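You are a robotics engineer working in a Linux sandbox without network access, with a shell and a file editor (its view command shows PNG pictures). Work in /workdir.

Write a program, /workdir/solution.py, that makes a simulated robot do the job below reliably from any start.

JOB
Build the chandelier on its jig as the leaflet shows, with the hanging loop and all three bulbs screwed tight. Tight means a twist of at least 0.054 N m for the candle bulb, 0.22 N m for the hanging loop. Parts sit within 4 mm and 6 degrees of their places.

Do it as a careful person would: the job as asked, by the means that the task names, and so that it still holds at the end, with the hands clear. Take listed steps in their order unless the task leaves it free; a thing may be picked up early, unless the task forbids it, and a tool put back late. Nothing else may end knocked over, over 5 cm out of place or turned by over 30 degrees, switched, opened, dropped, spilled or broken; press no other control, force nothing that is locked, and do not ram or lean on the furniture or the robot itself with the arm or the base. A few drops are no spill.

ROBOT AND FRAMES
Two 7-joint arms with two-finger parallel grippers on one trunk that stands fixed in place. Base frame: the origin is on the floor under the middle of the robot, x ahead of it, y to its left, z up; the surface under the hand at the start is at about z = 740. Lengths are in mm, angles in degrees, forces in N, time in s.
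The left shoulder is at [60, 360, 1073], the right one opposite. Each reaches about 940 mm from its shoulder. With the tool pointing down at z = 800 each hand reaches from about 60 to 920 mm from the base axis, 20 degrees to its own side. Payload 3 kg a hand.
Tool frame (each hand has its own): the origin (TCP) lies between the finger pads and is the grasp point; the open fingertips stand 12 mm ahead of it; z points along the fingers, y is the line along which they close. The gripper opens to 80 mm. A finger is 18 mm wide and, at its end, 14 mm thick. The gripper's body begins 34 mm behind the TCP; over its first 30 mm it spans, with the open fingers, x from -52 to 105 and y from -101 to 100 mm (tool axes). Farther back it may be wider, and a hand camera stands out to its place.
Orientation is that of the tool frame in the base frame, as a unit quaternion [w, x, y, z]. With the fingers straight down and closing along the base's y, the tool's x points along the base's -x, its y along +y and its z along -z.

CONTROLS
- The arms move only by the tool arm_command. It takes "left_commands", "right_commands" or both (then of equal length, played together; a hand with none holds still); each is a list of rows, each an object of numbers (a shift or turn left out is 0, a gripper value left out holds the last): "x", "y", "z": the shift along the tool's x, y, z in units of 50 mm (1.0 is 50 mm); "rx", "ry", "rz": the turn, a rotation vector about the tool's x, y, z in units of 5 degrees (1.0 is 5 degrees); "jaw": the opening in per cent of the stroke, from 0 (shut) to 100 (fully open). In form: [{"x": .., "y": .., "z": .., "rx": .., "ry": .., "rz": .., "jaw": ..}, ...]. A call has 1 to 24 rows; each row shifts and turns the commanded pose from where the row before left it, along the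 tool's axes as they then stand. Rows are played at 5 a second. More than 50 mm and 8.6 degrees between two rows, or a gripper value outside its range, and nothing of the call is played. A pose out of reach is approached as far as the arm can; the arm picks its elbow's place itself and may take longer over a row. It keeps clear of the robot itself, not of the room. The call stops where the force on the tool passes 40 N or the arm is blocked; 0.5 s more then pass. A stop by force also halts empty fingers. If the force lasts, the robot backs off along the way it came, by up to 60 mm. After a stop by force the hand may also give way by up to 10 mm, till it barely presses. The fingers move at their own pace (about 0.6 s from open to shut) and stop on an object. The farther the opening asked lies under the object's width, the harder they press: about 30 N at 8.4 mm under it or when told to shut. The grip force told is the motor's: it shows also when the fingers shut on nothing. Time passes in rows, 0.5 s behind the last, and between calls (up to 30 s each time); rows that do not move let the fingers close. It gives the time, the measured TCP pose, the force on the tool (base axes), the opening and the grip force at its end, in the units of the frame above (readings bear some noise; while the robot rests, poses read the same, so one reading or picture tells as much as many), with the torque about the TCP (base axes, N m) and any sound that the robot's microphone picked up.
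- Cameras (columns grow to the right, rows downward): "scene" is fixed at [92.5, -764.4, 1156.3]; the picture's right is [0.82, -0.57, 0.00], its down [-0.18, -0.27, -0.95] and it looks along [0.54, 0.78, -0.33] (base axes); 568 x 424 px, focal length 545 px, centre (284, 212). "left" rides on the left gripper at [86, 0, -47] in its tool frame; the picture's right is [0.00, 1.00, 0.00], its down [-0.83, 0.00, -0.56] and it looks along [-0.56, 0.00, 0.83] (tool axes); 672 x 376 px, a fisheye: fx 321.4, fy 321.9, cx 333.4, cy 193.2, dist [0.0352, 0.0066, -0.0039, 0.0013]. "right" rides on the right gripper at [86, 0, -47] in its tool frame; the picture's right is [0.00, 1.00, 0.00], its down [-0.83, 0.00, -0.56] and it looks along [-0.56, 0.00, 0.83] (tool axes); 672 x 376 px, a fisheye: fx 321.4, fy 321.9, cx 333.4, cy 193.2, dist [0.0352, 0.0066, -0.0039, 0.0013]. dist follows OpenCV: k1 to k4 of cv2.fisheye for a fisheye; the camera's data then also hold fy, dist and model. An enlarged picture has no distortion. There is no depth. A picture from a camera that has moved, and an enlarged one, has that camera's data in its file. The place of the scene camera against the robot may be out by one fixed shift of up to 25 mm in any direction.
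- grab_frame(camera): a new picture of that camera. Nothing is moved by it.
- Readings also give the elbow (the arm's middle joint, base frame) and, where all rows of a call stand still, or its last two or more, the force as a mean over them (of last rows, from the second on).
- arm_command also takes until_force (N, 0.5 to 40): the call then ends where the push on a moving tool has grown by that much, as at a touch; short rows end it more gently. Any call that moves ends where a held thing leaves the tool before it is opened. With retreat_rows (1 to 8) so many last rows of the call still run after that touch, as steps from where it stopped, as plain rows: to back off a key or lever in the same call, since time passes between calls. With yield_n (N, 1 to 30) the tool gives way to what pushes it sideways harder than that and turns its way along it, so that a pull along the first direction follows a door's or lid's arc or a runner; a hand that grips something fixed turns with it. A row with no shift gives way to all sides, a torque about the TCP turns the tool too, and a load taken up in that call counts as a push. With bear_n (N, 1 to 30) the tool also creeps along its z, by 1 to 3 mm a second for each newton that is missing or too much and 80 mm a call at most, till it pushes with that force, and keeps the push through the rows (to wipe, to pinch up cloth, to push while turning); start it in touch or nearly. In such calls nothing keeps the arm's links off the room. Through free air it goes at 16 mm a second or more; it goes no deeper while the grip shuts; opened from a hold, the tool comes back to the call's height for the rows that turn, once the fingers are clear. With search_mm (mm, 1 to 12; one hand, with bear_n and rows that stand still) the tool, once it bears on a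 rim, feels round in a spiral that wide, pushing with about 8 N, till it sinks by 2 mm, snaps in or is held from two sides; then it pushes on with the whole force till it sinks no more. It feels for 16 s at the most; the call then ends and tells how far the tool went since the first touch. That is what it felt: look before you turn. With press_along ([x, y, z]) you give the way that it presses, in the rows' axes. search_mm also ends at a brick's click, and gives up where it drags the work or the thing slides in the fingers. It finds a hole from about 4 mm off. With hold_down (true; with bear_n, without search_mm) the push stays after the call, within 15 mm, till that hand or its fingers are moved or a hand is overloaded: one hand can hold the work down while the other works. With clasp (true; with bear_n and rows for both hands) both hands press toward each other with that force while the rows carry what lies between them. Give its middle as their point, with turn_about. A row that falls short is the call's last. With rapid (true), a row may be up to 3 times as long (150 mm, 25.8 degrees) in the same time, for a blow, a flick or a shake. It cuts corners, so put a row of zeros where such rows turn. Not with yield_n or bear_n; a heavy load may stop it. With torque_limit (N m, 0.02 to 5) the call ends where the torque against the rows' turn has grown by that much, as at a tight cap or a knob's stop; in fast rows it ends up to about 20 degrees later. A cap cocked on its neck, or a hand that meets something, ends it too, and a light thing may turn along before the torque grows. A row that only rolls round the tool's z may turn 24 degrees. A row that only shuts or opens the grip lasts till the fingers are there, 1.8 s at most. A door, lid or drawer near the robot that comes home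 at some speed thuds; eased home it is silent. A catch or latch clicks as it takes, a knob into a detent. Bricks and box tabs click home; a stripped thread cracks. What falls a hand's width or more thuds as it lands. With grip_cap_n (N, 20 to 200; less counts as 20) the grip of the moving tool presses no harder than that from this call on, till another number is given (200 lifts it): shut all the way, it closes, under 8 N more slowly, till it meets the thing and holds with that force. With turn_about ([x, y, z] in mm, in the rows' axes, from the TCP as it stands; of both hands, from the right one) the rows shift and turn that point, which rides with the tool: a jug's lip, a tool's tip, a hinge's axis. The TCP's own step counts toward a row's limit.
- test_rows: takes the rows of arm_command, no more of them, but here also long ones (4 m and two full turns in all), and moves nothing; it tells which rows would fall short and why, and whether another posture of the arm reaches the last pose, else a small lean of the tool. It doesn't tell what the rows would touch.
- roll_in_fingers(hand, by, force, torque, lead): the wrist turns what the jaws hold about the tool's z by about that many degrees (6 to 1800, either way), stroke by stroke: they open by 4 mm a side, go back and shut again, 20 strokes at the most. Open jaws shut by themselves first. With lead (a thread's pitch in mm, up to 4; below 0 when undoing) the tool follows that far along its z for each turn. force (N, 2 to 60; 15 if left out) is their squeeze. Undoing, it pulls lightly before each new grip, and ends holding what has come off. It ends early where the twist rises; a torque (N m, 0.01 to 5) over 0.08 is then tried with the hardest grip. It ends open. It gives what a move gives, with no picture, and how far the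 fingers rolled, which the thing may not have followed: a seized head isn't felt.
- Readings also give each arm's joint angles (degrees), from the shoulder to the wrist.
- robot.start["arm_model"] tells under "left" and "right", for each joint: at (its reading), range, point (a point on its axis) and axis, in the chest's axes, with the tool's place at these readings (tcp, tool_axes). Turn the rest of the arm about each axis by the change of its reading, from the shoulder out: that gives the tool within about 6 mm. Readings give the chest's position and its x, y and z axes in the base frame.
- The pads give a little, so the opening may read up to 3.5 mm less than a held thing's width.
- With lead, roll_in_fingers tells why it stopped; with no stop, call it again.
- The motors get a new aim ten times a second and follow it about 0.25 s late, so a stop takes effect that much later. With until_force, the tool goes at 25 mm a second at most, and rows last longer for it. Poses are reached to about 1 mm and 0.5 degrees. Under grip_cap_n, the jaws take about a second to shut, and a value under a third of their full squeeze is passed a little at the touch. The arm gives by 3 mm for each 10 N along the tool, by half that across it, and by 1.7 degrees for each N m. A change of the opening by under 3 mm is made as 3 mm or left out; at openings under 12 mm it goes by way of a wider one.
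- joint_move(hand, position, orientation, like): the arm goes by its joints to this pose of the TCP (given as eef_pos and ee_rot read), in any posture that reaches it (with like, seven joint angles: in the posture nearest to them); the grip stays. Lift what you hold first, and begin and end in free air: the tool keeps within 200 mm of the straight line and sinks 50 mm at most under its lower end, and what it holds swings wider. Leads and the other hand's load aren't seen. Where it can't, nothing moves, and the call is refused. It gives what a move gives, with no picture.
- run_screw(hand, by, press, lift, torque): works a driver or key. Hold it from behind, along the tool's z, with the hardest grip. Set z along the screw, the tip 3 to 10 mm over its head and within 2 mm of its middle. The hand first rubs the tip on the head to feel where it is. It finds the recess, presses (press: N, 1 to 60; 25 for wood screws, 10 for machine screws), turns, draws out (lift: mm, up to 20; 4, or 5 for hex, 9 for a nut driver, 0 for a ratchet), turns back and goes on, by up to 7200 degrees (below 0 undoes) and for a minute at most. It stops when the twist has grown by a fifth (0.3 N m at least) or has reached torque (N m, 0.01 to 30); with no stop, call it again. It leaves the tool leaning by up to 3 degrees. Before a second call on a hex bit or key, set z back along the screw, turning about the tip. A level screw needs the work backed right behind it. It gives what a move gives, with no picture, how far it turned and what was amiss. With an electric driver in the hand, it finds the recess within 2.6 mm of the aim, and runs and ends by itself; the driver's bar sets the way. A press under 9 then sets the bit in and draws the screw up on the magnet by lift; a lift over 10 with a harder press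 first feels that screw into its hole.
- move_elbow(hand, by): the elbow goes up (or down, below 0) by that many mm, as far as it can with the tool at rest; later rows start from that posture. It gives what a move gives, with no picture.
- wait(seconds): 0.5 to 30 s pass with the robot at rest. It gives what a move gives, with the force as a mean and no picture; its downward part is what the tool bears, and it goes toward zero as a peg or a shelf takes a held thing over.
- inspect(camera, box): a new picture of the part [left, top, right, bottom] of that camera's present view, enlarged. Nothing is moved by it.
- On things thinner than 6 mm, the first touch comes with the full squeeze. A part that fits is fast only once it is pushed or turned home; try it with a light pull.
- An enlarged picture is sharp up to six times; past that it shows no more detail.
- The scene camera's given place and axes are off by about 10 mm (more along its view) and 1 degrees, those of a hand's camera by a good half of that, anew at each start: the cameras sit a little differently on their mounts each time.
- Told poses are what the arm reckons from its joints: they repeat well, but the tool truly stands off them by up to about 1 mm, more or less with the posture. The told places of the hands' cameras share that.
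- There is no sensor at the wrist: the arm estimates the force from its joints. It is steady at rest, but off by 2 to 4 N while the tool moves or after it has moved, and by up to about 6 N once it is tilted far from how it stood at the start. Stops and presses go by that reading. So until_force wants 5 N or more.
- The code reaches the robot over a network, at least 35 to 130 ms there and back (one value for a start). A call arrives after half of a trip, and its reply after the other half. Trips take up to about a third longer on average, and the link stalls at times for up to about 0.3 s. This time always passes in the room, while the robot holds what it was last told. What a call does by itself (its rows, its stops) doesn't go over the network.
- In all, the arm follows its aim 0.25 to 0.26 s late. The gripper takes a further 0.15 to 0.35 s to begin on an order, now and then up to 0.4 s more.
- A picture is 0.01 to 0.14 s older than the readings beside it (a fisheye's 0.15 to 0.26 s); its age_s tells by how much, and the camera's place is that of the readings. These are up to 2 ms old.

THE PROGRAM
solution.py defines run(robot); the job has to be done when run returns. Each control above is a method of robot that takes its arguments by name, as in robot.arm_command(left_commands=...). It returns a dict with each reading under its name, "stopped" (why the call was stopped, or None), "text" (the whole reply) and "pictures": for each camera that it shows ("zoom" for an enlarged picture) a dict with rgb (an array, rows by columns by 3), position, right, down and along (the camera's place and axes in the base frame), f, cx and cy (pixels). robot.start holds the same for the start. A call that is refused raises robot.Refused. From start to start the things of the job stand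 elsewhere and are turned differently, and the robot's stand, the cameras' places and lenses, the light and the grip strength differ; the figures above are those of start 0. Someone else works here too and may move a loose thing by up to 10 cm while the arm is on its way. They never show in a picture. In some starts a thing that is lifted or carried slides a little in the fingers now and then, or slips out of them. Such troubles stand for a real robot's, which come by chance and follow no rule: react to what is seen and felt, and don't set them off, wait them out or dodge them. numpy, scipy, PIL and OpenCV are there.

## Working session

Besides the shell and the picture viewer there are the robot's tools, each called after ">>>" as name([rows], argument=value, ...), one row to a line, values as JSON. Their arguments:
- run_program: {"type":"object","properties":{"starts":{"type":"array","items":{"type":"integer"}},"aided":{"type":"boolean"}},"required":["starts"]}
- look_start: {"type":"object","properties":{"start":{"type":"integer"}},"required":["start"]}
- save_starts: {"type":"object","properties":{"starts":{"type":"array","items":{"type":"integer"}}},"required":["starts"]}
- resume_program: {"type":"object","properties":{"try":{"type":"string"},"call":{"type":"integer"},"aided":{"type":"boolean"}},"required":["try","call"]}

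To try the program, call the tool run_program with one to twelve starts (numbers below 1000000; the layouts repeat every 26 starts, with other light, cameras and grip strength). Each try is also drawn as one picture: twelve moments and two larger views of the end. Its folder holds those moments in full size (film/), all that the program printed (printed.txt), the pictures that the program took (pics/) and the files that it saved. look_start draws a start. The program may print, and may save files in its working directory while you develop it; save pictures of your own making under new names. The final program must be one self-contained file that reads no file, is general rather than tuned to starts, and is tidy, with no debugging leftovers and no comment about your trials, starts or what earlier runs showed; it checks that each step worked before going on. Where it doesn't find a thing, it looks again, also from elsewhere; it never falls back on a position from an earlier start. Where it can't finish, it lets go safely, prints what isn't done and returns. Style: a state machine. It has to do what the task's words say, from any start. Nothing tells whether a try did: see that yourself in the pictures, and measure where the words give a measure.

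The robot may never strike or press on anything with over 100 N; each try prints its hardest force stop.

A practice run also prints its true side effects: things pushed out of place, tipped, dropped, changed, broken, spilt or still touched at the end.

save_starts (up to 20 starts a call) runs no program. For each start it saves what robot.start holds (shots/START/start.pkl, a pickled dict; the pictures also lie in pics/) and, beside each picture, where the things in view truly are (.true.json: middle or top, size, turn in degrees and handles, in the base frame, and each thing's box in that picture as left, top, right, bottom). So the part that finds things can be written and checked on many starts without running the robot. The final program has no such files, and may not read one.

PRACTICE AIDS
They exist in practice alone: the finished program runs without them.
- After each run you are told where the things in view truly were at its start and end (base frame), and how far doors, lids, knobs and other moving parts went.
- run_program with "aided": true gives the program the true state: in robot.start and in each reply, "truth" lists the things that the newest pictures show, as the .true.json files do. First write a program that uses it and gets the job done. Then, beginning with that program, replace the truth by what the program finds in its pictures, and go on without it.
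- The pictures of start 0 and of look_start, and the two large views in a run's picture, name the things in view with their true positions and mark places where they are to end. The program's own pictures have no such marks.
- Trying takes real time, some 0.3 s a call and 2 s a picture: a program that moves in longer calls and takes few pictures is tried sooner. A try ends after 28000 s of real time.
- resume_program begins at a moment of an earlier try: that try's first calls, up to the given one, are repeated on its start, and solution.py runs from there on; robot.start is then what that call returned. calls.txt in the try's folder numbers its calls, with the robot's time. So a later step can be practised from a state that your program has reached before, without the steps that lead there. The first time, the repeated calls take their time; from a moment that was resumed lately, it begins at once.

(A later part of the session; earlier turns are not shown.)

```bash
cd /workdir && ls && wc -l src/*.py tmp/*.py && cat build.py && cat src/a_geometry.py src/b_shapes.py
```

```text
build.py
pics
runs
shots
solution.py
src
start0
tmp
  129 src/a_geometry.py
  206 src/b_shapes.py
  180 src/c_vision.py
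  140 src/d_arm.py
  113 src/e_room.py
   55 src/f_workshop.py
  125 src/h_handling.py
   64 tmp/base.py
   45 tmp/cal1.py
   20 tmp/cal2.py
   51 tmp/dev.py
   11 tmp/g1.py
    8 tmp/g2.py
   12 tmp/grid.py
   21 tmp/ik1.py
   18 tmp/lib.py
    9 tmp/m.py
   12 tmp/mont.py
   30 tmp/opt.py
   21 tmp/show.py
   13 tmp/stats.py
   16 tmp/t1.py
   11 tmp/t2.py
   11 tmp/t3.py
   12 tmp/t4.py
   38 tmp/vw.py
   72 tmp/x0.py
   43 tmp/x1.py
   11 tmp/x2.py
    5 tmp/x3.py
   25 tmp/x4.py
 1527 total
import sys,glob
parts=[open(f).read().rstrip('\n')+'\n' for f in sorted(glob.glob('/workdir/src/*.py'))]
parts+=[open('/workdir/tmp/'+f).read() for f in sys.argv[1:]]
src='\n\n'.join(parts)
compile(src,'solution.py','exec')
open('/workdir/solution.py','w').write(src)
print(len(src.split('\n')),'lines')
"""Builds the three-light chandelier on its jig, in the order of the leaflet.

Lengths are in mm, angles in degrees, forces in N. Parts are found and measured with the hand
cameras, by fitting the outlines of their known shapes to the pictures.
"""
import math
from collections import namedtuple

import cv2
import numpy as np
from scipy import ndimage
from scipy.optimize import least_squares
from scipy.spatial.transform import Rotation

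UP = np.array([0.0, 0.0, 1.0])
HANDS = ("left", "right")


class StepFailed(Exception):
    """A step did not work; it may be tried again."""


class CannotFinish(Exception):
    """The job cannot go on."""


# ---------------------------------------------------------------------------------------------
# Geometry
# ---------------------------------------------------------------------------------------------

def vec(*values):
    return np.array(values, float)


def unit(v):
    v = np.asarray(v, float)
    return v / np.maximum(np.linalg.norm(v, axis=-1, keepdims=True), 1e-9)


def across(v, axis):
    """The direction of what is left of v at right angles to the unit vector `axis`."""
    return unit(v - (v * axis).sum(-1, keepdims=True) * axis)


def turn(rotvec):
    return Rotation.from_rotvec(rotvec, degrees=True).as_matrix()


def turn_of(matrix):
    return Rotation.from_matrix(matrix).as_rotvec(degrees=True)


def rot_x(angle):
    return turn([angle, 0, 0])


def rot_y(angle):
    return turn([0, angle, 0])


def rot_z(angle):
    return turn([0, 0, angle])


def heading(angle):
    return vec(math.cos(math.radians(angle)), math.sin(math.radians(angle)), 0)


def bearing(v):
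    return math.degrees(math.atan2(v[1], v[0]))


def wrap(angle, period=360.0):
    return (angle + period / 2) % period - period / 2


def angle_between(a, b):
    return math.degrees(math.acos(np.clip(unit(a) @ unit(b), -1, 1)))


def aligning(a, b):
    """The least turn that takes direction a to direction b."""
    return turn(unit(np.cross(a, b)) * angle_between(a, b))


def flat_distance(a, b):
    return math.hypot(a[0] - b[0], a[1] - b[1])


class Pose:
    """A place and an orientation; `a * b` chains two poses, `a(points)` maps points."""

    def __init__(self, p=(0, 0, 0), R=None):
        self.p = np.array(p, float)
        self.R = np.eye(3) if R is None else np.array(R, float)

    def __mul__(self, other):
        return Pose(self(other.p), self.R @ other.R)

    def __call__(self, points):
        return np.asarray(points, float) @ self.R.T + self.p

    def inverse(self):
        return Pose(-self.R.T @ self.p, self.R.T)

    def shifted(self, by):
        return Pose(self.p + by, self.R)

    def turned(self, R, about):
        return Pose(about + R @ (self.p - about), R @ self.R)

    def toward(self, other, share):
        return Pose(self.p + share * (other.p - self.p),
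                    turn(share * turn_of(other.R @ self.R.T)) @ self.R)

    @property
    def axis(self):
        return self.R[:, 2]


def small_pose(six):
    return Pose(six[:3], turn(six[3:]))


def tool_rotation(azimuth, tilt=0.0):
    """Fingers down, the camera's side toward `azimuth` and raised by `tilt`."""
    return rot_z(azimuth) @ np.diag([1.0, -1.0, -1.0]) @ rot_y(tilt)


# ---------------------------------------------------------------------------------------------
# Shapes
# ---------------------------------------------------------------------------------------------

def dotted(a, b, spacing):
    count = max(1, round(np.linalg.norm(b - a) / spacing))
    points = a + np.outer((np.arange(count) + 0.5) / count, b - a)
    return points, np.tile(unit(b - a), (count, 1))


def rim(polygon, spacing):
    """Points all round a polygon, its corners among them."""
    return np.concatenate([np.linspace(a, b, math.ceil(np.linalg.norm(b - a) / spacing), False)
                           for a, b in zip(polygon, np.roll(polygon, -1, 0))])


def circle(count):
    around = np.linspace(0, 2 * np.pi, count, False)
    return np.c_[np.cos(around), np.sin(around), 0 * around]


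class Lathe:
    """A solid of revolution about z; its (radius, z) profile runs counter-clockwise."""
    CELL = 0.2

    def __init__(self, profile, creases=(), pose=None):
        self.profile = np.array(profile, float)
        self.creases = creases
        self.pose = pose or Pose()
        self.low = self.profile[:, 1].min() - 1
        cells = (self.profile - [0, self.low]) / self.CELL
        mask = np.zeros(cells.max(0).astype(int)[::-1] + 8, np.uint8)
        cv2.fillPoly(mask, [np.round(cells).astype(np.int32)], 1)
        self.mask = cv2.erode(mask, np.ones((5, 5), np.uint8)) > 0
        step = np.roll(self.profile, -1, 0) - self.profile
        self.normals = unit(np.c_[step[:, 1], -step[:, 0]])

    def contains(self, points):
        row = ((points[..., 2] - self.low) / self.CELL + 0.5).astype(int)
        col = (np.hypot(points[..., 0], points[..., 1]) / self.CELL + 0.5).astype(int)
        rows, cols = self.mask.shape
        return self.mask[np.clip(row, 0, rows - 1), np.clip(col, 0, cols - 1)]

    def surface(self, spacing):
        return np.concatenate([r * circle(math.ceil(2 * np.pi * r / spacing) + 1) + UP * z
                               for r, z in rim(self.profile, spacing)])

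    def outline(self, eye, spacing):
        """Points and tangents of the limbs and creases that face `eye`."""
        found = []
        reach, toward = math.hypot(eye[0], eye[1]), math.atan2(eye[1], eye[0])
        for i, (r, z) in enumerate(self.profile):
            r_next, z_next = self.profile[(i + 1) % len(self.profile)]
            nr, nz = self.normals[i]
            if abs(nr) * reach > 1e-6 and r + r_next > 0:
                cosine = (nr * r - nz * (eye[2] - z)) / (nr * reach)
                for side in (-1, 1) if abs(cosine) < 1 else ():
                    out = heading(math.degrees(toward + side * math.acos(cosine)))
                    found.append(dotted(out * r + UP * z, out * r_next + UP * z_next, spacing))
            if r > 0:
                out = circle(max(8, int(2 * np.pi * r / spacing)))
                before, after = (n[0] * (out @ eye - r) + n[1] * (eye[2] - z) > 0
                                 for n in (self.normals[i - 1], self.normals[i]))
                out = out[before | after if i in self.creases else before ^ after]
                found.append((out * r + UP * z, np.cross(UP, out)))
        return found


class Prism:
    """A convex, counter-clockwise polygon drawn out along z."""

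    def __init__(self, polygon, low, high, pose=None):
        self.polygon = np.array(polygon, float)
        self.low, self.high = low, high
        self.pose = pose or Pose()
        step = np.roll(self.polygon, -1, 0) - self.polygon
        self.normals = unit(np.c_[step[:, 1], -step[:, 0]])
        self.offsets = (self.normals * self.polygon).sum(1)

    def contains(self, points):
        within = (points[..., :2] @ self.normals.T < self.offsets - 0.4).all(-1)
        return within & (points[..., 2] > self.low + 0.4) & (points[..., 2] < self.high - 0.4)

    def surface(self, spacing):
        edge = rim(self.polygon, spacing)
        lines = [np.arange(low, high, spacing) for low, high in zip(edge.min(0), edge.max(0))]
        face = np.stack(np.meshgrid(*lines), -1).reshape(-1, 2)
        face = face[(face @ self.normals.T < self.offsets - 1).all(1)]
        levels = np.linspace(self.low, self.high, math.ceil((self.high - self.low) / spacing) + 1)
        layers = [(edge, z) for z in levels] + [(face, self.low), (face, self.high)]
        return np.concatenate([np.c_[flat, np.full(len(flat), z)] for flat, z in layers])

    def outline(self, eye, spacing):
        found = []
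        facing = self.normals @ eye[:2] > self.offsets
        for i, a in enumerate(self.polygon):
            b = self.polygon[(i + 1) % len(self.polygon)]
            if facing[i] != facing[i - 1]:
                found.append(dotted(vec(*a, self.low), vec(*a, self.high), spacing))
            for z, seen in ((self.low, eye[2] < self.low), (self.high, eye[2] > self.high)):
                if seen != facing[i]:
                    found.append(dotted(vec(*a, z), vec(*b, z), spacing))
        return found


class Shape:
    """Solids joined into one part. `bare` solids only hide things and give no edges."""

    def __init__(self, *solids, bare=(), clear=False):
        self.solids, self.bare, self.clear = solids, bare, clear
        self.surfaces = {}

    def surface(self, spacing):
        if spacing not in self.surfaces:
            self.surfaces[spacing] = np.concatenate([solid.pose(solid.surface(spacing))
                                                     for solid in (*self.solids, *self.bare)])
        return self.surfaces[spacing]

    def hides(self, points):
        hidden = np.zeros(points.shape[:-1], bool)
        for solid in (*self.solids, *self.bare):
            hidden |= solid.contains(solid.pose.inverse()(points))
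        return hidden

    def outline(self, eye, spacing):
        points, tangents = [], []
        for solid in self.solids:
            for p, t in solid.outline(solid.pose.inverse()(eye), spacing):
                points.append(solid.pose(p))
                tangents.append(t @ solid.pose.R.T)
        return np.concatenate(points), np.concatenate(tangents)


def tube(inner, outer, height, creases=(3,)):
    return Lathe([(inner, 0), (outer, 0), (outer, height), (inner, height)], creases)


def rod(a, b, radius):
    a, b = np.array(a, float), np.array(b, float)
    length = np.linalg.norm(b - a)
    return Lathe([(0, 0), (radius, 0), (radius, length), (0, length)],
                 pose=Pose(a, aligning(UP, b - a)))


def block(x, y, z):
    return Prism([(x[0], y[0]), (x[1], y[0]), (x[1], y[1]), (x[0], y[1])], *z)


def torus(radius, thickness, pose):
    return Lathe(thickness * circle(12)[:, :2] + [radius, 0], pose=pose)


def fingers(width):
    """The two fingers in the tool's frame."""
    edge = width / 2
    sideways = Pose(R=[[0, 0, 1], [1, 0, 0], [0, 1, 0]])
    sections = ([(0, -9), (14, -9), (14, 10), (0, 10)],
                [(18, -27), (26, -27), (14, -9), (8, -9)],
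                [(12, -45), (26, -45), (26, -27), (12, -27)])
    solids = []
    for section in sections:
        solids.append(Prism([(edge + y, z) for y, z in section], -10.5, 10.5, sideways))
        solids.append(Prism([(-edge - y, z) for y, z in section[::-1]], -10.5, 10.5, sideways))
    return Shape(*solids)


GRIPPER = Shape(
    Prism([(-34, -21), (-34, 21), (-50, 30), (-112, 33), (-112, -33), (-50, -30)], -103, 103,
          Pose(R=[[0, 1, 0], [0, 0, 1], [1, 0, 0]])),
    block((-53, -30), (-19, 19), (-83, -41)),
    block((71, 109), (-15, 15), (-86, -43)),
    block((28, 80), (-13, 13), (-102, -68)),
    rod((0, 0, -250), (0, 0, -110), 47))

# The jig's frame lies on the table under the stem; a part's frame lies in its foot.
SCREWS = np.array([(x, y, 11.0) for x, y in ((-53, -63), (-53, 63), (53, 63), (53, -63))])
HUB_TOP, POCKET_RADIUS, STEM_TOP = 58.0, 24.0, 213.0
ARM_SPAN, POST_TOP, POST_SEAT = 100.0, 110.0, 55.0

HEXAGON = Prism([46.19 * heading(30 + 60 * i)[:2] for i in range(6)], 28, HUB_TOP)
STEM = Lathe([(0, HUB_TOP), (5, HUB_TOP), (5, STEM_TOP - 17), (4.8, STEM_TOP - 16),
              (4.8, STEM_TOP - 0.8), (4, STEM_TOP), (0, STEM_TOP)])
POST = Lathe([(0, 42), (4, 42), (13, 50), (13, POST_SEAT), (8.5, POST_SEAT), (8.5, POST_TOP - 1),
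              (7.7, POST_TOP), (6.7, POST_TOP), (6.7, POST_TOP - 12), (0, POST_TOP - 12)], (7,))
PEG = block((-ARM_SPAN - 7, -ARM_SPAN + 7), (-7, 7), (15, 48))
ARM_BENDS = ([(0, 44), (0, 20)], [(-16, 5), (-38, 5)], [(-51, 14), (-65, 34)], [(-76, 41), (-93, 41)])

SHAPES = {
    "hub": Shape(HEXAGON, STEM, bare=(rod((0, 0, 0), (0, 0, 42), 56),
                                      block((-66, 66), (-76, 76), (0, 12)))),
    "arm": Shape(POST, PEG, *(rod((a[0], 0, a[1]), (b[0], 0, b[1]), 4.2) for a, b in ARM_BENDS)),
    "cover": Shape(Lathe([(5.5, 0), (41, 0), (41, 1.7), (35, 8.4), (24, 13.9), (12, 16.4), (12, 30),
                          (5.5, 30)], (6, 7))),
    "column": Shape(tube(5.5, 11, 75)),
    "collar": Shape(Lathe([(6.5, 0), (10, 0), (15, 3), (18, 8), (18, 16), (15, 21), (10, 24),
                           (6.5, 24)], (7,))),
    "loop": Shape(Lathe([(6, 0), (12.5, 0), (12.5, 14.5), (9.5, 18.2), (0, 18.2), (0, 12), (5, 12),
                         (5, 1)], (0, 1)), torus(14, 3, Pose((0, 0, 33), rot_y(90)))),
    "cup": Shape(Lathe([(9.3, 0), (30, 0), (30, 14), (28.8, 14), (28.8, 2), (9.3, 2)], (2, 5))),
    "sleeve": Shape(Lathe([(9.3, 0), (12.5, 0), (12.5, 51), (10.3, 51), (9.3, 50)], (2, 4))),
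    "bulb": Shape(Lathe([(0, 0), (3, 0), (5.2, 2), (5.2, 14), (7, 14), (9.5, 20), (14.2, 29), (16, 36),
                         (16, 47), (13.3, 56), (7.5, 62), (2, 64), (0, 64)])),
    "shade": Shape(Lathe([(0, 0), (27, 0), (27, 110), (0, 110)]), clear=True),
}
```

```bash
cd /workdir && cat src/c_vision.py src/d_arm.py
```

```text
# ---------------------------------------------------------------------------------------------
# Pictures and outline fitting
# ---------------------------------------------------------------------------------------------

def sample(image, uv):
    """The picture's values at any array of (column, row) places."""
    flat = uv.reshape(-1, 2).astype(np.float32)
    padded = np.concatenate([flat, np.zeros((-len(flat) % 1024, 2), np.float32)])
    values = cv2.remap(image, padded.reshape(-1, 1024, 2), None, cv2.INTER_LINEAR,
                       borderMode=cv2.BORDER_REPLICATE)
    return values.reshape(-1, *image.shape[2:])[:len(flat)].reshape(uv.shape[:-1] + image.shape[2:])


class Lens:
    """A pinhole or fisheye camera at a pose."""

    def __init__(self, data, pose):
        self.data, self.pose = data, pose
        self.f = data["f"]
        self.size = vec(data["rgb"].shape[1], data["rgb"].shape[0])

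    def project(self, points):
        local = self.pose.inverse()(points)
        off = np.maximum(np.hypot(local[..., 0], local[..., 1]), 1e-9)
        if self.data.get("model") == "fisheye":
            angle = np.arctan2(off, local[..., 2])
            scale = angle * np.polyval([*self.data["dist"][::-1], 1], angle ** 2) / off
        else:
            scale = 1 / np.maximum(local[..., 2], 1e-3)
        focal = vec(self.f, self.data.get("fy", self.f))
        return local[..., :2] * scale[..., None] * focal + vec(self.data["cx"], self.data["cy"])

    def shows(self, uv, margin=3):
        return ((uv > margin) & (uv < self.size - 1 - margin)).all(-1)


class View(Lens):
    """A hand camera's picture, with the camera's corrected pose and the tool's pose."""

    def __init__(self, data, mount, tool, width):
        axes = np.array([data["right"], data["down"], data["along"]]).T
        self.told = Pose(data["position"], Rotation.from_matrix(axes).as_matrix())
        super().__init__(data, self.told * mount)
        self.rgb, self.tool, self.fingers = data["rgb"], tool, fingers(width)
        self.cache = {}

    def gradients(self, blur):
        """Slopes of brightness and of two colour differences, in units of a clear edge."""
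        if blur not in self.cache:
            red, green, blue = np.sqrt(self.rgb.astype(np.float32) + 6).transpose(2, 0, 1)
            layers = np.dstack([(red + green + blue) / 3, 1.5 * (red + green - 2 * blue),
                                1.5 * (red - green)])
            layers = cv2.GaussianBlur(layers, (0, 0), blur)
            slopes = np.stack([cv2.Sobel(layers, cv2.CV_32F, *order, scale=1 / 8)
                               for order in ((1, 0), (0, 1))])
            noise = np.median(np.abs(slopes[:, ::4, ::4]), axis=(0, 1, 2))
            slopes /= 6 * noise + 0.03 / blur
            self.cache[blur] = [np.ascontiguousarray(s) for s in slopes]
        return self.cache[blur]

    def edge_strength(self, uv, normals, blur):
        """How clearly an edge with these normals passes through these places (0 upward)."""
        across, down = (sample(slope, uv) for slope in self.gradients(blur))
        nx, ny = normals[..., :1], normals[..., 1:]
        over = np.linalg.norm(across * nx + down * ny, axis=-1)
        along = np.linalg.norm(across * ny - down * nx, axis=-1)
        return np.maximum(over - 1.5 * np.maximum(along - 0.4, 0), 0)


SIGHT_STEPS = np.r_[0:12:0.6, 12:60:1.2, 60:150:3.0]
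Fit = namedtuple("Fit", "pose score")


def visible_outline(shape, pose, view, others=(), spacing=1.0):
    """Outline points that the view shows, in the shape's frame, and their picture normals."""
    points, tangents = shape.outline(pose.inverse()(view.pose.p), spacing)
    world = pose(points)
    uv = view.project(world)
    keep = view.shows(uv, 6)
    sight = world[:, None] + unit(view.pose.p - world)[:, None] * SIGHT_STEPS[:, None]
    for other, at in ((shape, pose), *others):
        if not other.clear and keep.any():
            keep[keep] = ~other.hides(at.inverse()(sight[keep])).any(1)
    near_hand = view.pose.p + unit(world - view.pose.p)[:, None] * np.arange(70, 135, 2.0)[:, None]
    nearer = np.arange(70, 135, 2.0) < np.linalg.norm(world - view.pose.p, axis=1)[:, None] + 2
    keep &= ~(view.fingers.hides(view.tool.inverse()(near_hand)) & nearer).any(1)
    along = unit(view.project(pose(points + 0.1 * tangents)) - uv)
    return points[keep], np.c_[along[keep, 1], -along[keep, 0]]


def best_shift(view, uv, normals, reach):
    """The shift in the picture, up to `reach` pixels, that lays the outline on most edges."""
    step = 1.5 if reach < 14 else 3.0 if reach < 60 else 4.5
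    line = np.arange(-math.ceil(reach / step), math.ceil(reach / step) + 1) * step
    shifts = np.stack(np.meshgrid(line, line), -1).reshape(-1, 2)
    shifts = shifts[np.hypot(*shifts.T) <= reach + step]
    some = slice(None, None, max(1, len(uv) // 130))
    strength = view.edge_strength(uv[some] + shifts[:, None], normals[some], step * 0.7)
    score = (strength / (strength + 1.5)).mean(1)
    return shifts[np.argmax(score * (1 - 0.15 * (np.hypot(*shifts.T) / reach) ** 2))]


def nearest_edges(view, uv, normals, reach):
    """For each outline point the distance along its normal to the best edge, and its weight."""
    blur = 1.2 if reach < 6 else 2.1
    offsets = np.arange(-reach, reach + 0.1, 0.5)
    places = uv[:, None] + normals[:, None] * offsets[:, None]
    strength = view.edge_strength(places, normals[:, None], blur)
    peak = (strength[:, 1:-1] >= strength[:, :-2]) & (strength[:, 1:-1] > strength[:, 2:])
    merit = peak * strength[:, 1:-1] / (strength[:, 1:-1] + 1.5)
    best = np.argmax(merit * np.exp(-0.7 * (offsets[1:-1] / reach) ** 2), axis=1)
    rows = np.arange(len(uv))
    left, middle, right = (strength[rows, best + i] for i in range(3))
    between = 0.25 * (left - right) / np.minimum(left - 2 * middle + right, -1e-6)
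    weight = peak[rows, best] * middle ** 2 / (middle ** 2 + 1.0)
    return offsets[best + 1] + np.clip(between, -0.5, 0.5), weight


def fit_shape(shape, views, guess, spread, frame=None, others=(), search=0.0):
    """Moves `guess` until the shape's outline lies on the edges in the views.

    `spread` holds the expected errors: shifts along and turns about the axes of `frame`.
    `search` is how far off (mm) the guess may be in the first view. The score is the share of
    the outline that found an edge.
    """
    frame = frame or Pose(guess.p)
    spread = np.maximum(np.array(spread, float), 1e-3)
    local = frame.inverse() * guess
    change = np.zeros(6)

    def pose_at(six):
        return frame * small_pose(six) * local

    def slopes(view, points):
        uv = view.project(pose_at(change)(points))
        return uv, np.stack([(view.project(pose_at(change + 0.01 * e)(points)) - uv) / 0.01
                             for e in np.eye(6)], -1)

    def solve(rows, targets, weights):
        normal = rows.T @ (rows * weights[:, None]) + np.diag(spread ** -2.0)
        return np.linalg.solve(normal, rows.T @ (targets * weights) - change / spread ** 2)

    def outlines():
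        seen = []
        for view in views:
            pixel = np.linalg.norm(view.pose.p - guess.p) / view.f
            points, normals = visible_outline(shape, pose_at(change), view, others,
                                              max(0.7, 2.5 * pixel))
            if len(points) >= 12:
                seen.append((view, points, normals, pixel))
        return seen

    if search:
        for view, points, normals, pixel in outlines()[:1]:
            uv, slope = slopes(view, points)
            shift = best_shift(view, uv, normals, search / pixel)
            change += solve(slope.mean(0), shift, np.ones(2))
    score = 0.0
    for round_, reach in enumerate((9, 7, 5, 4, 3, 3, 2.5)):
        if round_ in (0, 2, 5):
            seen = outlines()
        if not seen:
            return Fit(guess, 0.0)
        rows, gaps, weights = [], [], []
        for view, points, normals, pixel in seen:
            uv, slope = slopes(view, points)
            gap, weight = nearest_edges(view, uv, normals, reach if pixel < 0.6 else 2 + reach / 5)
            rows.append(np.einsum("nij,ni->nj", slope, normals))
            gaps.append(gap)
            weights.append(weight)
        rows, gaps, weights = (np.concatenate(x) for x in (rows, gaps, weights))
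        step = np.zeros(6)
        for _ in range(4):
            agree = 1 / (1 + ((gaps - rows @ step) / (0.35 * reach)) ** 2)
            step = solve(rows, gaps, 0.1 * weights * agree ** 2)
        change += step
        score = float(np.mean(weights * np.exp(-0.5 * ((gaps - rows @ step) / 1.3) ** 2)))
    return Fit(pose_at(change), score)


# ---------------------------------------------------------------------------------------------
# Arms
# ---------------------------------------------------------------------------------------------

UPPER_ARM, FOREARM, WRIST_OFFSET, HAND_LENGTH = 326.6, 392.8, 88.0, 207.0
FULL_SPAN, STROKE = 712.0, 80.0
ROLL_RANGE = (-203.0, 113.0)
CAMERA = Pose((86, 0, -47), rot_y(-34.15) @ rot_z(90))

Posture = namedtuple("Posture", "wrist elbow hinge span bend roll")


def stack(poses):
    return np.array([pose.p for pose in poses]), np.array([pose.R for pose in poses])


class Arm:
    """One arm with its gripper and its camera. Both arms share the latest readings."""

    def __init__(self, robot, name, readings):
        self.robot, self.name, self.readings = robot, name, readings
        self.side = 1 if name == "left" else -1
        chest = Pose(readings["chest position"], np.array(readings["chest axes"]).T)
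        self.shoulder = chest(readings["arm_model"][name]["point"][0])
        self.fisheye = readings["pictures"][name]
        self.mount = Pose()
        self.aim = self.pose
        self.load = self.grip = None
        self.parked = False

    def read(self, what):
        return np.array(self.readings[f"{self.name}_{what}"], float)

    @property
    def pose(self):
        w, x, y, z = self.read("ee_rot")
        return Pose(self.read("eef_pos"), Rotation.from_quat([x, y, z, w]).as_matrix())

    @property
    def width(self):
        return float(self.read("grip_width"))

    def posture(self, places, rotations):
        """How the arm stands, elbow up, for arrays of tool places and orientations."""
        along = rotations[:, :, 2]
        flange = places - HAND_LENGTH * along
        back = across(self.shoulder - flange, along)
        for _ in range(5):
            wrist = flange + WRIST_OFFSET * back
            span = np.linalg.norm(wrist - self.shoulder, axis=1, keepdims=True)
            out = (wrist - self.shoulder) / span
            upward = across(UP, out)
            foot = (UPPER_ARM ** 2 - FOREARM ** 2 + span ** 2) / (2 * span)
            rise = np.sqrt(np.maximum(UPPER_ARM ** 2 - foot ** 2, 0))
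            elbow = self.shoulder + foot * out + rise * upward
            line = unit(wrist - elbow)
            forearm = 0.978 * line - 0.21 * across(upward, line)
            back = -across(forearm, along)
        bend = np.degrees(np.arccos(np.clip((forearm * along).sum(1), -1, 1)))
        x, y = ((back * rotations[:, :, i]).sum(1) for i in (0, 1))
        roll = wrap(self.side * np.degrees(np.arctan2(y, x)) + 45) - 45
        return Posture(wrist, elbow, np.cross(back, along), span[:, 0], bend, roll)

    def strain(self, poses):
        """For each tool pose a cost that grows toward the joints' limits; infinite past them."""
        posture = self.posture(*stack(poses))
        slack = np.min([(FULL_SPAN - posture.span) / 25, (posture.span - 230) / 60,
                        (posture.bend - 10) / 20, (165 - posture.bend) / 20,
                        (posture.roll - ROLL_RANGE[0]) / 15, (ROLL_RANGE[1] - posture.roll) / 15], 0)
        return np.where(slack < 0, np.inf, 3 * np.exp(-np.abs(slack)) + posture.span / 1000)

    def call(self, control, **arguments):
        reply = getattr(self.robot, control)(**arguments)
        self.readings.update({key: value for key, value in reply.items() if key != "pictures"})
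        return reply

    def rows(self, start, waypoints, shift=45.0, swing=8.0):
        rows = []
        for goal in waypoints:
            size = max(np.linalg.norm(goal.p - start.p) / shift,
                       np.linalg.norm(turn_of(goal.R @ start.R.T)) / swing)
            count = max(1, math.ceil(size))
            steps = [start.toward(goal, i / count) for i in range(count + 1)]
            for before, after in zip(steps, steps[1:]):
                step = before.inverse() * after
                values = (*step.p / 50, *turn_of(step.R) / 5)
                rows.append(dict(zip(("x", "y", "z", "rx", "ry", "rz"), map(float, values))))
            start = goal
        return rows

    def play(self, rows, **options):
        """Plays rows; returns why they were stopped, if they were."""
        for first in range(0, len(rows), 24):
            commands = {f"{self.name}_commands": rows[first:first + 24]}
            stopped = self.call("arm_command", **commands, **options)["stopped"]
            if stopped:
                return stopped
        return None

    def reaches(self, waypoints):
        rows = self.rows(self.aim, waypoints, 1000.0, 40.0)
        if len(rows) > 24:
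            rows = self.rows(self.aim, waypoints[::-math.ceil(len(rows) / 20)][::-1], 1000.0, 60.0)
        reply = self.robot.test_rows(**{f"{self.name}_commands": rows})
        return "fall short" not in reply["text"]

    def feel(self, *waypoints, shift=45.0, swing=8.0, **options):
        """Moves through the waypoints; returns why the move was stopped, if it was."""
        stopped = self.play(self.rows(self.aim, waypoints, shift, swing), **options)
        strayed = np.linalg.norm(self.pose.p - waypoints[-1].p) > 3
        twisted = np.linalg.norm(turn_of(self.pose.R @ waypoints[-1].R.T)) > 2
        self.aim = self.pose if stopped or strayed or twisted else waypoints[-1]
        return stopped

    def move(self, *waypoints, **options):
        stopped = self.feel(*waypoints, **options)
        if stopped or np.linalg.norm(self.pose.p - waypoints[-1].p) > 6:
            raise StepFailed(f"the {self.name} arm did not get through: {stopped or 'out of reach'}")

    def jaw(self, width, **options):
        self.play([{"jaw": float(np.clip(100 * width / STROKE, 0, 100))}], **options)

    def view(self, data):
        return View(data, self.mount, self.pose, self.width)

    def frame(self):
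        return self.view(self.call("grab_frame", camera=self.name)["pictures"][self.name])

    def zoom(self, points, margin):
        """An enlarged picture of these points and of `margin` mm around them."""
        lens = Lens(self.fisheye, self.pose * CAMERA * self.mount)
        uv = lens.project(points)
        border = margin * lens.f / np.linalg.norm(np.mean(points, 0) - lens.pose.p)
        middle = (uv.min(0) + uv.max(0)) / 2
        half = np.maximum((uv.max(0) - uv.min(0)) / 2 + border, 30)
        low, high = np.maximum(middle - half, 0), np.minimum(middle + half, lens.size)
        if (high - low).min() < 20:
            raise StepFailed("the place is out of the camera's sight")
        box = [int(value) for value in (*low, *high)]
        return self.view(self.call("inspect", camera=self.name, box=box)["pictures"]["zoom"])
```

```bash
cd /workdir && cat src/e_room.py src/f_workshop.py src/h_handling.py
```

```text
# ---------------------------------------------------------------------------------------------
# Keeping clear of things
# ---------------------------------------------------------------------------------------------

class Thing:
    """Something on the table or in a hand, with its shape and its last known pose."""

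    def __init__(self, kind, pose, shape=None):
        self.kind, self.pose = kind, pose
        self.shape = shape or SHAPES[kind]

    def surface(self, spacing):
        return self.pose(self.shape.surface(spacing))


def hand_surface(width, load=None, grip=None):
    """Points on the gripper, and on what it holds, in the tool's frame."""
    clouds = [GRIPPER.surface(11), fingers(width).surface(5)]
    return np.concatenate(clouds + ([grip(load.shape.surface(6))] if load else []))


class Relief:
    """The height of what stands over each spot of the table, widened by several margins."""
    CELL, CORNER, SIZE = 2.0, vec(0, -1000), (650, 1000)
    MARGINS, COSTS = (2.5, 5, 9, 14, 22), (np.inf, 8, 4, 1.5, 0.5, 0)
    BALL = unit(np.vstack([circle(14), circle(12) - 0.6 * UP, circle(7) - 1.8 * UP, -UP]))

    def __init__(self, table, clouds):
        self.table = table
        self.height = np.zeros(self.SIZE, np.float32)
        for cloud in clouds:
            np.maximum.at(self.height, self.cells(cloud), cloud[:, 2])
        self.widened = {}

    def cells(self, points):
        index = ((points[..., :2] - self.CORNER) / self.CELL + 0.5).astype(int)
        return tuple(np.clip(index[..., i], 0, self.SIZE[i] - 1) for i in (0, 1))

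    def over(self, points, margin):
        if margin not in self.widened:
            line = np.arange(-int(margin / self.CELL), int(margin / self.CELL) + 1) * self.CELL
            disc = (np.hypot(*np.meshgrid(line, line)) <= margin + 0.5).astype(np.uint8)
            self.widened[margin] = cv2.dilate(self.height, disc) + 0.6 * margin
        return self.widened[margin][self.cells(points)]

    def swept(self, arm, poses, surface):
        """The hand's points and those of wrist and forearm, for each of the tool poses."""
        places, rotations = stack(poses)
        posture = arm.posture(places, rotations)
        balls = [posture.wrist + shift * posture.hinge for shift in (-55, 55)]
        balls += [posture.wrist + share * (posture.elbow - posture.wrist)
                  for share in (0, 0.15, 0.3, 0.45, 0.6, 0.8)]
        links = (np.stack(balls, 1)[:, :, None] + 68 * self.BALL).reshape(len(poses), -1, 3)
        hand = surface @ rotations.transpose(0, 2, 1) + places[:, None]
        return np.concatenate([hand, links], 1)

    def crowding(self, arm, poses, surface):
        """For each tool pose a cost that grows near things. Straight up from it is free, too."""
        costs = arm.strain(poses)
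        able = np.flatnonzero(np.isfinite(costs))
        if len(able):
            points = self.swept(arm, [poses[i] for i in able], surface)
            free = sum((self.over(points, margin) < points[..., 2]).all(1)
                       for margin in self.MARGINS)
            costs[able] += np.array(self.COSTS)[free]
            costs[able[points[..., 2].min(1) < self.table + 0.5]] = np.inf
        return costs

    def lifts(self, arm, poses, surface, margin):
        """How far each tool pose has to rise to pass over everything."""
        points = self.swept(arm, poses, surface)
        ground = np.maximum(self.over(points, margin), self.table + margin)
        return (ground - points[..., 2]).max(1)


def lean_and_azimuth(arm, pose, roll=None):
    """Splits a tool orientation; the azimuth is the one that the wrist's last joint can take."""
    lean = aligning(-UP, pose.axis)
    azimuth = bearing((lean.T @ pose.R)[:, 0])
    roll = arm.posture(*stack([pose])).roll[0] if roll is None else roll
    near = 180 + wrap(bearing(arm.shoulder - pose.p) - 180) + arm.side * roll
    return vec(*turn_of(lean), near + wrap(azimuth - near))


def upper_hull(values):
    """The lowest line over the values that rises once and then falls."""
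    return np.minimum(np.maximum.accumulate(values), np.maximum.accumulate(values[::-1])[::-1])


def routes(arm, goal, relief, surface):
    """Ways to the goal that rise, pass over all things and sink straight down; best first."""
    start = arm.aim
    first = np.r_[start.p, lean_and_azimuth(arm, start, arm.read("joint angles")[6])]
    last = np.r_[goal.p, lean_and_azimuth(arm, goal)]

    def drawn_in(state, by):
        inward = heading(bearing(arm.shoulder - state[:3]))
        return state + np.r_[by * inward, 0, 0, 0, 0]

    for margin in (22, 14, 9):
        for pull in (0, 60, 140, -100):
            stations = [first, drawn_in(first, pull), drawn_in(last, pull), last]
            states = [first]
            for a, b in zip(stations, stations[1:]):
                count = math.ceil(max(np.linalg.norm((b - a)[:2]) / 14, np.linalg.norm((b - a)[3:]) / 4))
                states += list(np.linspace(a, b, count + 1)[1:])
            poses = [Pose(s[:3], turn(s[3:6]) @ tool_rotation(s[6])) for s in states + [last]]
            lifts = np.maximum(relief.lifts(arm, poses, surface, margin), 0)
            heights = upper_hull(np.array([pose.p[2] for pose in poses]) + lifts)
            heights = ndimage.maximum_filter1d(heights, 3)
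            poses = [Pose((*pose.p[:2], z), pose.R) for pose, z in zip(poses, heights)]
            if np.isfinite(arm.strain(poses[1:])).all():
                yield [poses[0], *poses[:-1:2], poses[-1], poses[-1], goal]
# ---------------------------------------------------------------------------------------------
# The workshop: what is known of the table, and safe travel over it
# ---------------------------------------------------------------------------------------------

TABLE = 740.0


class Workshop:
    def __init__(self, robot):
        readings = dict(robot.start)
        self.arms = [Arm(robot, name, readings) for name in HANDS]
        self.things = []
        self.hub = None

    def other(self, arm):
        return self.arms[1 - self.arms.index(arm)]

    def standing(self, *without):
        held = [arm.load for arm in self.arms]
        return [thing for thing in self.things if thing not in without and thing not in held]

    def relief(self, *without, extra=()):
        return Relief(TABLE, [thing.surface(2.5) for thing in self.standing(*without)] + list(extra))

    def travel(self, arm, goal):
        """Takes the hand over all things to the goal, with the other hand out of the way."""
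        self.park(self.other(arm))
        self.fly(arm, goal)

    def fly(self, arm, goal):
        arm.parked = False
        other = self.other(arm)
        relief = self.relief(extra=[other.pose(hand_surface(other.width, other.load, other.grip))])
        for way in routes(arm, goal, relief, hand_surface(arm.width, arm.load, arm.grip)):
            if arm.reaches(way):
                return arm.move(*way, goal)
        raise StepFailed(f"no way for the {arm.name} arm")

    def park(self, arm):
        if not arm.parked:
            middle = self.hub.pose.p[1] if self.hub else 0.0
            place = (300, middle + arm.side * 450, TABLE + 340)
            self.fly(arm, Pose(place, tool_rotation(180)))
            arm.parked = True

    def around(self, thing, view):
        """The shapes and poses of the things that may hide this one in the view."""
        nearby = []
        for other in self.standing(thing):
            if flat_distance(other.pose.p, thing.pose.p) < 170:
                nearby.append((other.shape, other.pose))
        for arm in self.arms:
            if arm.load and arm.load is not thing:
                nearby.append((arm.load.shape, arm.pose * arm.grip))
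        return nearby
# ---------------------------------------------------------------------------------------------
# Handling parts
# ---------------------------------------------------------------------------------------------

# Where a part is held when it stands (top) and when it lies (side): height on its axis, width.
Hold = namedtuple("Hold", "height width")
TOP_HOLDS = {"arm": Hold(101, 17), "cover": Hold(33.5, 24), "column": Hold(71, 22),
             "collar": Hold(14, 36), "loop": Hold(33, 34), "cup": Hold(15, 60),
             "sleeve": Hold(42, 25), "bulb": Hold(42, 32), "shade": Hold(96, 54)}
SIDE_HOLDS = {"loop": Hold(7, 25), "bulb": Hold(6, 11), "column": Hold(30, 22),
              "sleeve": Hold(14, 25), "shade": Hold(55, 54)}
AZIMUTHS = np.arange(0, 360, 10.0)

# A seat: the thing that takes a part, the part's pose on it, and how far it goes on once entered.
Seat = namedtuple("Seat", "host offset depth")


def opening_for(hold):
    return min(hold.width + 18, STROKE)


def sight(shop, arm, thing, spread, search=0.0, points=None):
    points = thing.surface(8) if points is None else points
    view = arm.zoom(points, 6 + search)
    frame = Pose(points.mean(0))
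    fit = fit_shape(thing.shape, [view], thing.pose, spread, frame, shop.around(thing, view), search)
    return fit


def check_grip(shop, arm):
    part = arm.load
    part.pose = arm.pose * arm.grip
    view = arm.zoom(part.surface(8), 8)
    spread = [1.5, 0.7, 1.0, 1, 2, 3 if part.kind == "arm" else 0]
    fit = fit_shape(part.shape, [view], part.pose, spread, arm.pose, shop.around(part, view), 3)
    part.pose = fit.pose
    arm.grip = arm.pose.inverse() * fit.pose
    return fit


def pick(shop, arm, part, tool, hold):
    arm.jaw(opening_for(hold))
    above = part.surface(8)[:, 2].max() + 32 - tool.p[2]
    shop.travel(arm, tool.shifted(UP * above))
    lying = part.pose.axis[2] < 0.7
    before = part.pose
    spread = [4, 4, 1, 5, 5, 8] if lying else [4, 4, 0.7, 0, 0, 2 if part.kind == "arm" else 0]
    part.pose = sight(shop, arm, part, spread, 8).pose
    point = vec(0, 0, hold.height)
    swing = bearing(part.pose.axis) - bearing(before.axis) if lying else 0
    tool = Pose(tool.p + part.pose(point) - before(point), rot_z(swing) @ tool.R)
    tool.p[2] = max(tool.p[2], TABLE + 13.5)
    arm.move(tool.shifted(UP * (above - 10)))
    if arm.feel(tool, shift=5, until_force=8):
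        raise StepFailed("blocked")
    arm.jaw(0)
    arm.load, arm.grip = part, arm.pose.inverse() * part.pose
    arm.grip.p[1] -= arm.grip(point)[1]
    arm.move(arm.aim.shifted(UP * 35), shift=12)


def release(shop, arm, width, rise):
    arm.load.pose = arm.pose * arm.grip
    arm.jaw(width)
    arm.load = arm.grip = None
    arm.move(arm.aim.shifted(UP * rise), shift=20)


def holding_at(arm, goal, tool):
    """The tool pose nearest to `tool` that puts the held part at the goal."""
    if arm.load.kind != "arm":
        now = tool * arm.grip
        goal = Pose(goal.p, aligning(now.axis, goal.axis) @ now.R)
    return goal * arm.grip.inverse()


def home_in(arm, tool, way, heights):
    """Nears the tool pose from above in steps that each take out the error of the last."""
    for height in heights:
        target = tool.shifted(way * height)
        arm.feel(Pose(arm.aim.p + target.p - arm.pose.p, target.R @ arm.pose.R.T @ arm.aim.R),
                 shift=12)


def taking_pose(giver, tilt):
    """The other hand's pose, in the giver's frame, that takes the held part by its top."""
    along = -giver.grip.axis
    side = across(UP, along)
    rotation = np.c_[side, np.cross(along, side), along] @ rot_y(tilt)
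    return Pose(giver.grip((0, 0, TOP_HOLDS[giver.load.kind].height)), rotation)


def hand_over(shop, giver, tilt, place):
    taker, part = shop.other(giver), giver.load
    hold = TOP_HOLDS[part.kind]
    taking = taking_pose(giver, tilt)
    down, apart = unit(UP + taking.axis), unit(taking.axis - UP)
    outward = heading(90 * giver.side)
    rotation = np.c_[-UP, outward, np.cross(-UP, outward)] @ np.array([down, apart, np.cross(down, apart)])
    offer = Pose(place, rotation)
    taker.jaw(opening_for(hold))
    shop.travel(giver, offer)
    part.pose = giver.pose * giver.grip
    tool = giver.pose * taking
    back = part.pose.axis
    taker.parked = False
    way = next(routes(taker, tool.shifted(back * 130), shop.relief(), hand_surface(taker.width)))
    taker.move(*way, tool.shifted(back * 60), tool.shifted(back * 60), tool.shifted(back * 60))
    view = taker.zoom(part.surface(8), 10)
    hand = [(fingers(giver.width), giver.pose)]
    part.pose = fit_shape(part.shape, [view], part.pose, [2, 2, 2, 3, 3, 3], giver.pose, hand, 5).pose
    giver.grip = giver.pose.inverse() * part.pose
    tool = giver.pose * taking_pose(giver, tilt)
    taker.move(tool.shifted(back * 35))
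    if taker.feel(tool, shift=5, until_force=8):
        raise StepFailed("blocked")
    taker.jaw(0)
    taker.load, taker.grip = part, taker.pose.inverse() * part.pose
    giver.jaw(giver.width + 16)
    giver.load = giver.grip = None
    giver.move(giver.aim.shifted(-giver.aim.axis * 90), shift=25)
    way = next(routes(giver, Pose((300, shop.hub.pose.p[1] + giver.side * 450, TABLE + 340), tool_rotation(180)),
                      shop.relief(), hand_surface(giver.width)))
    giver.move(*way)
    giver.parked = True
```

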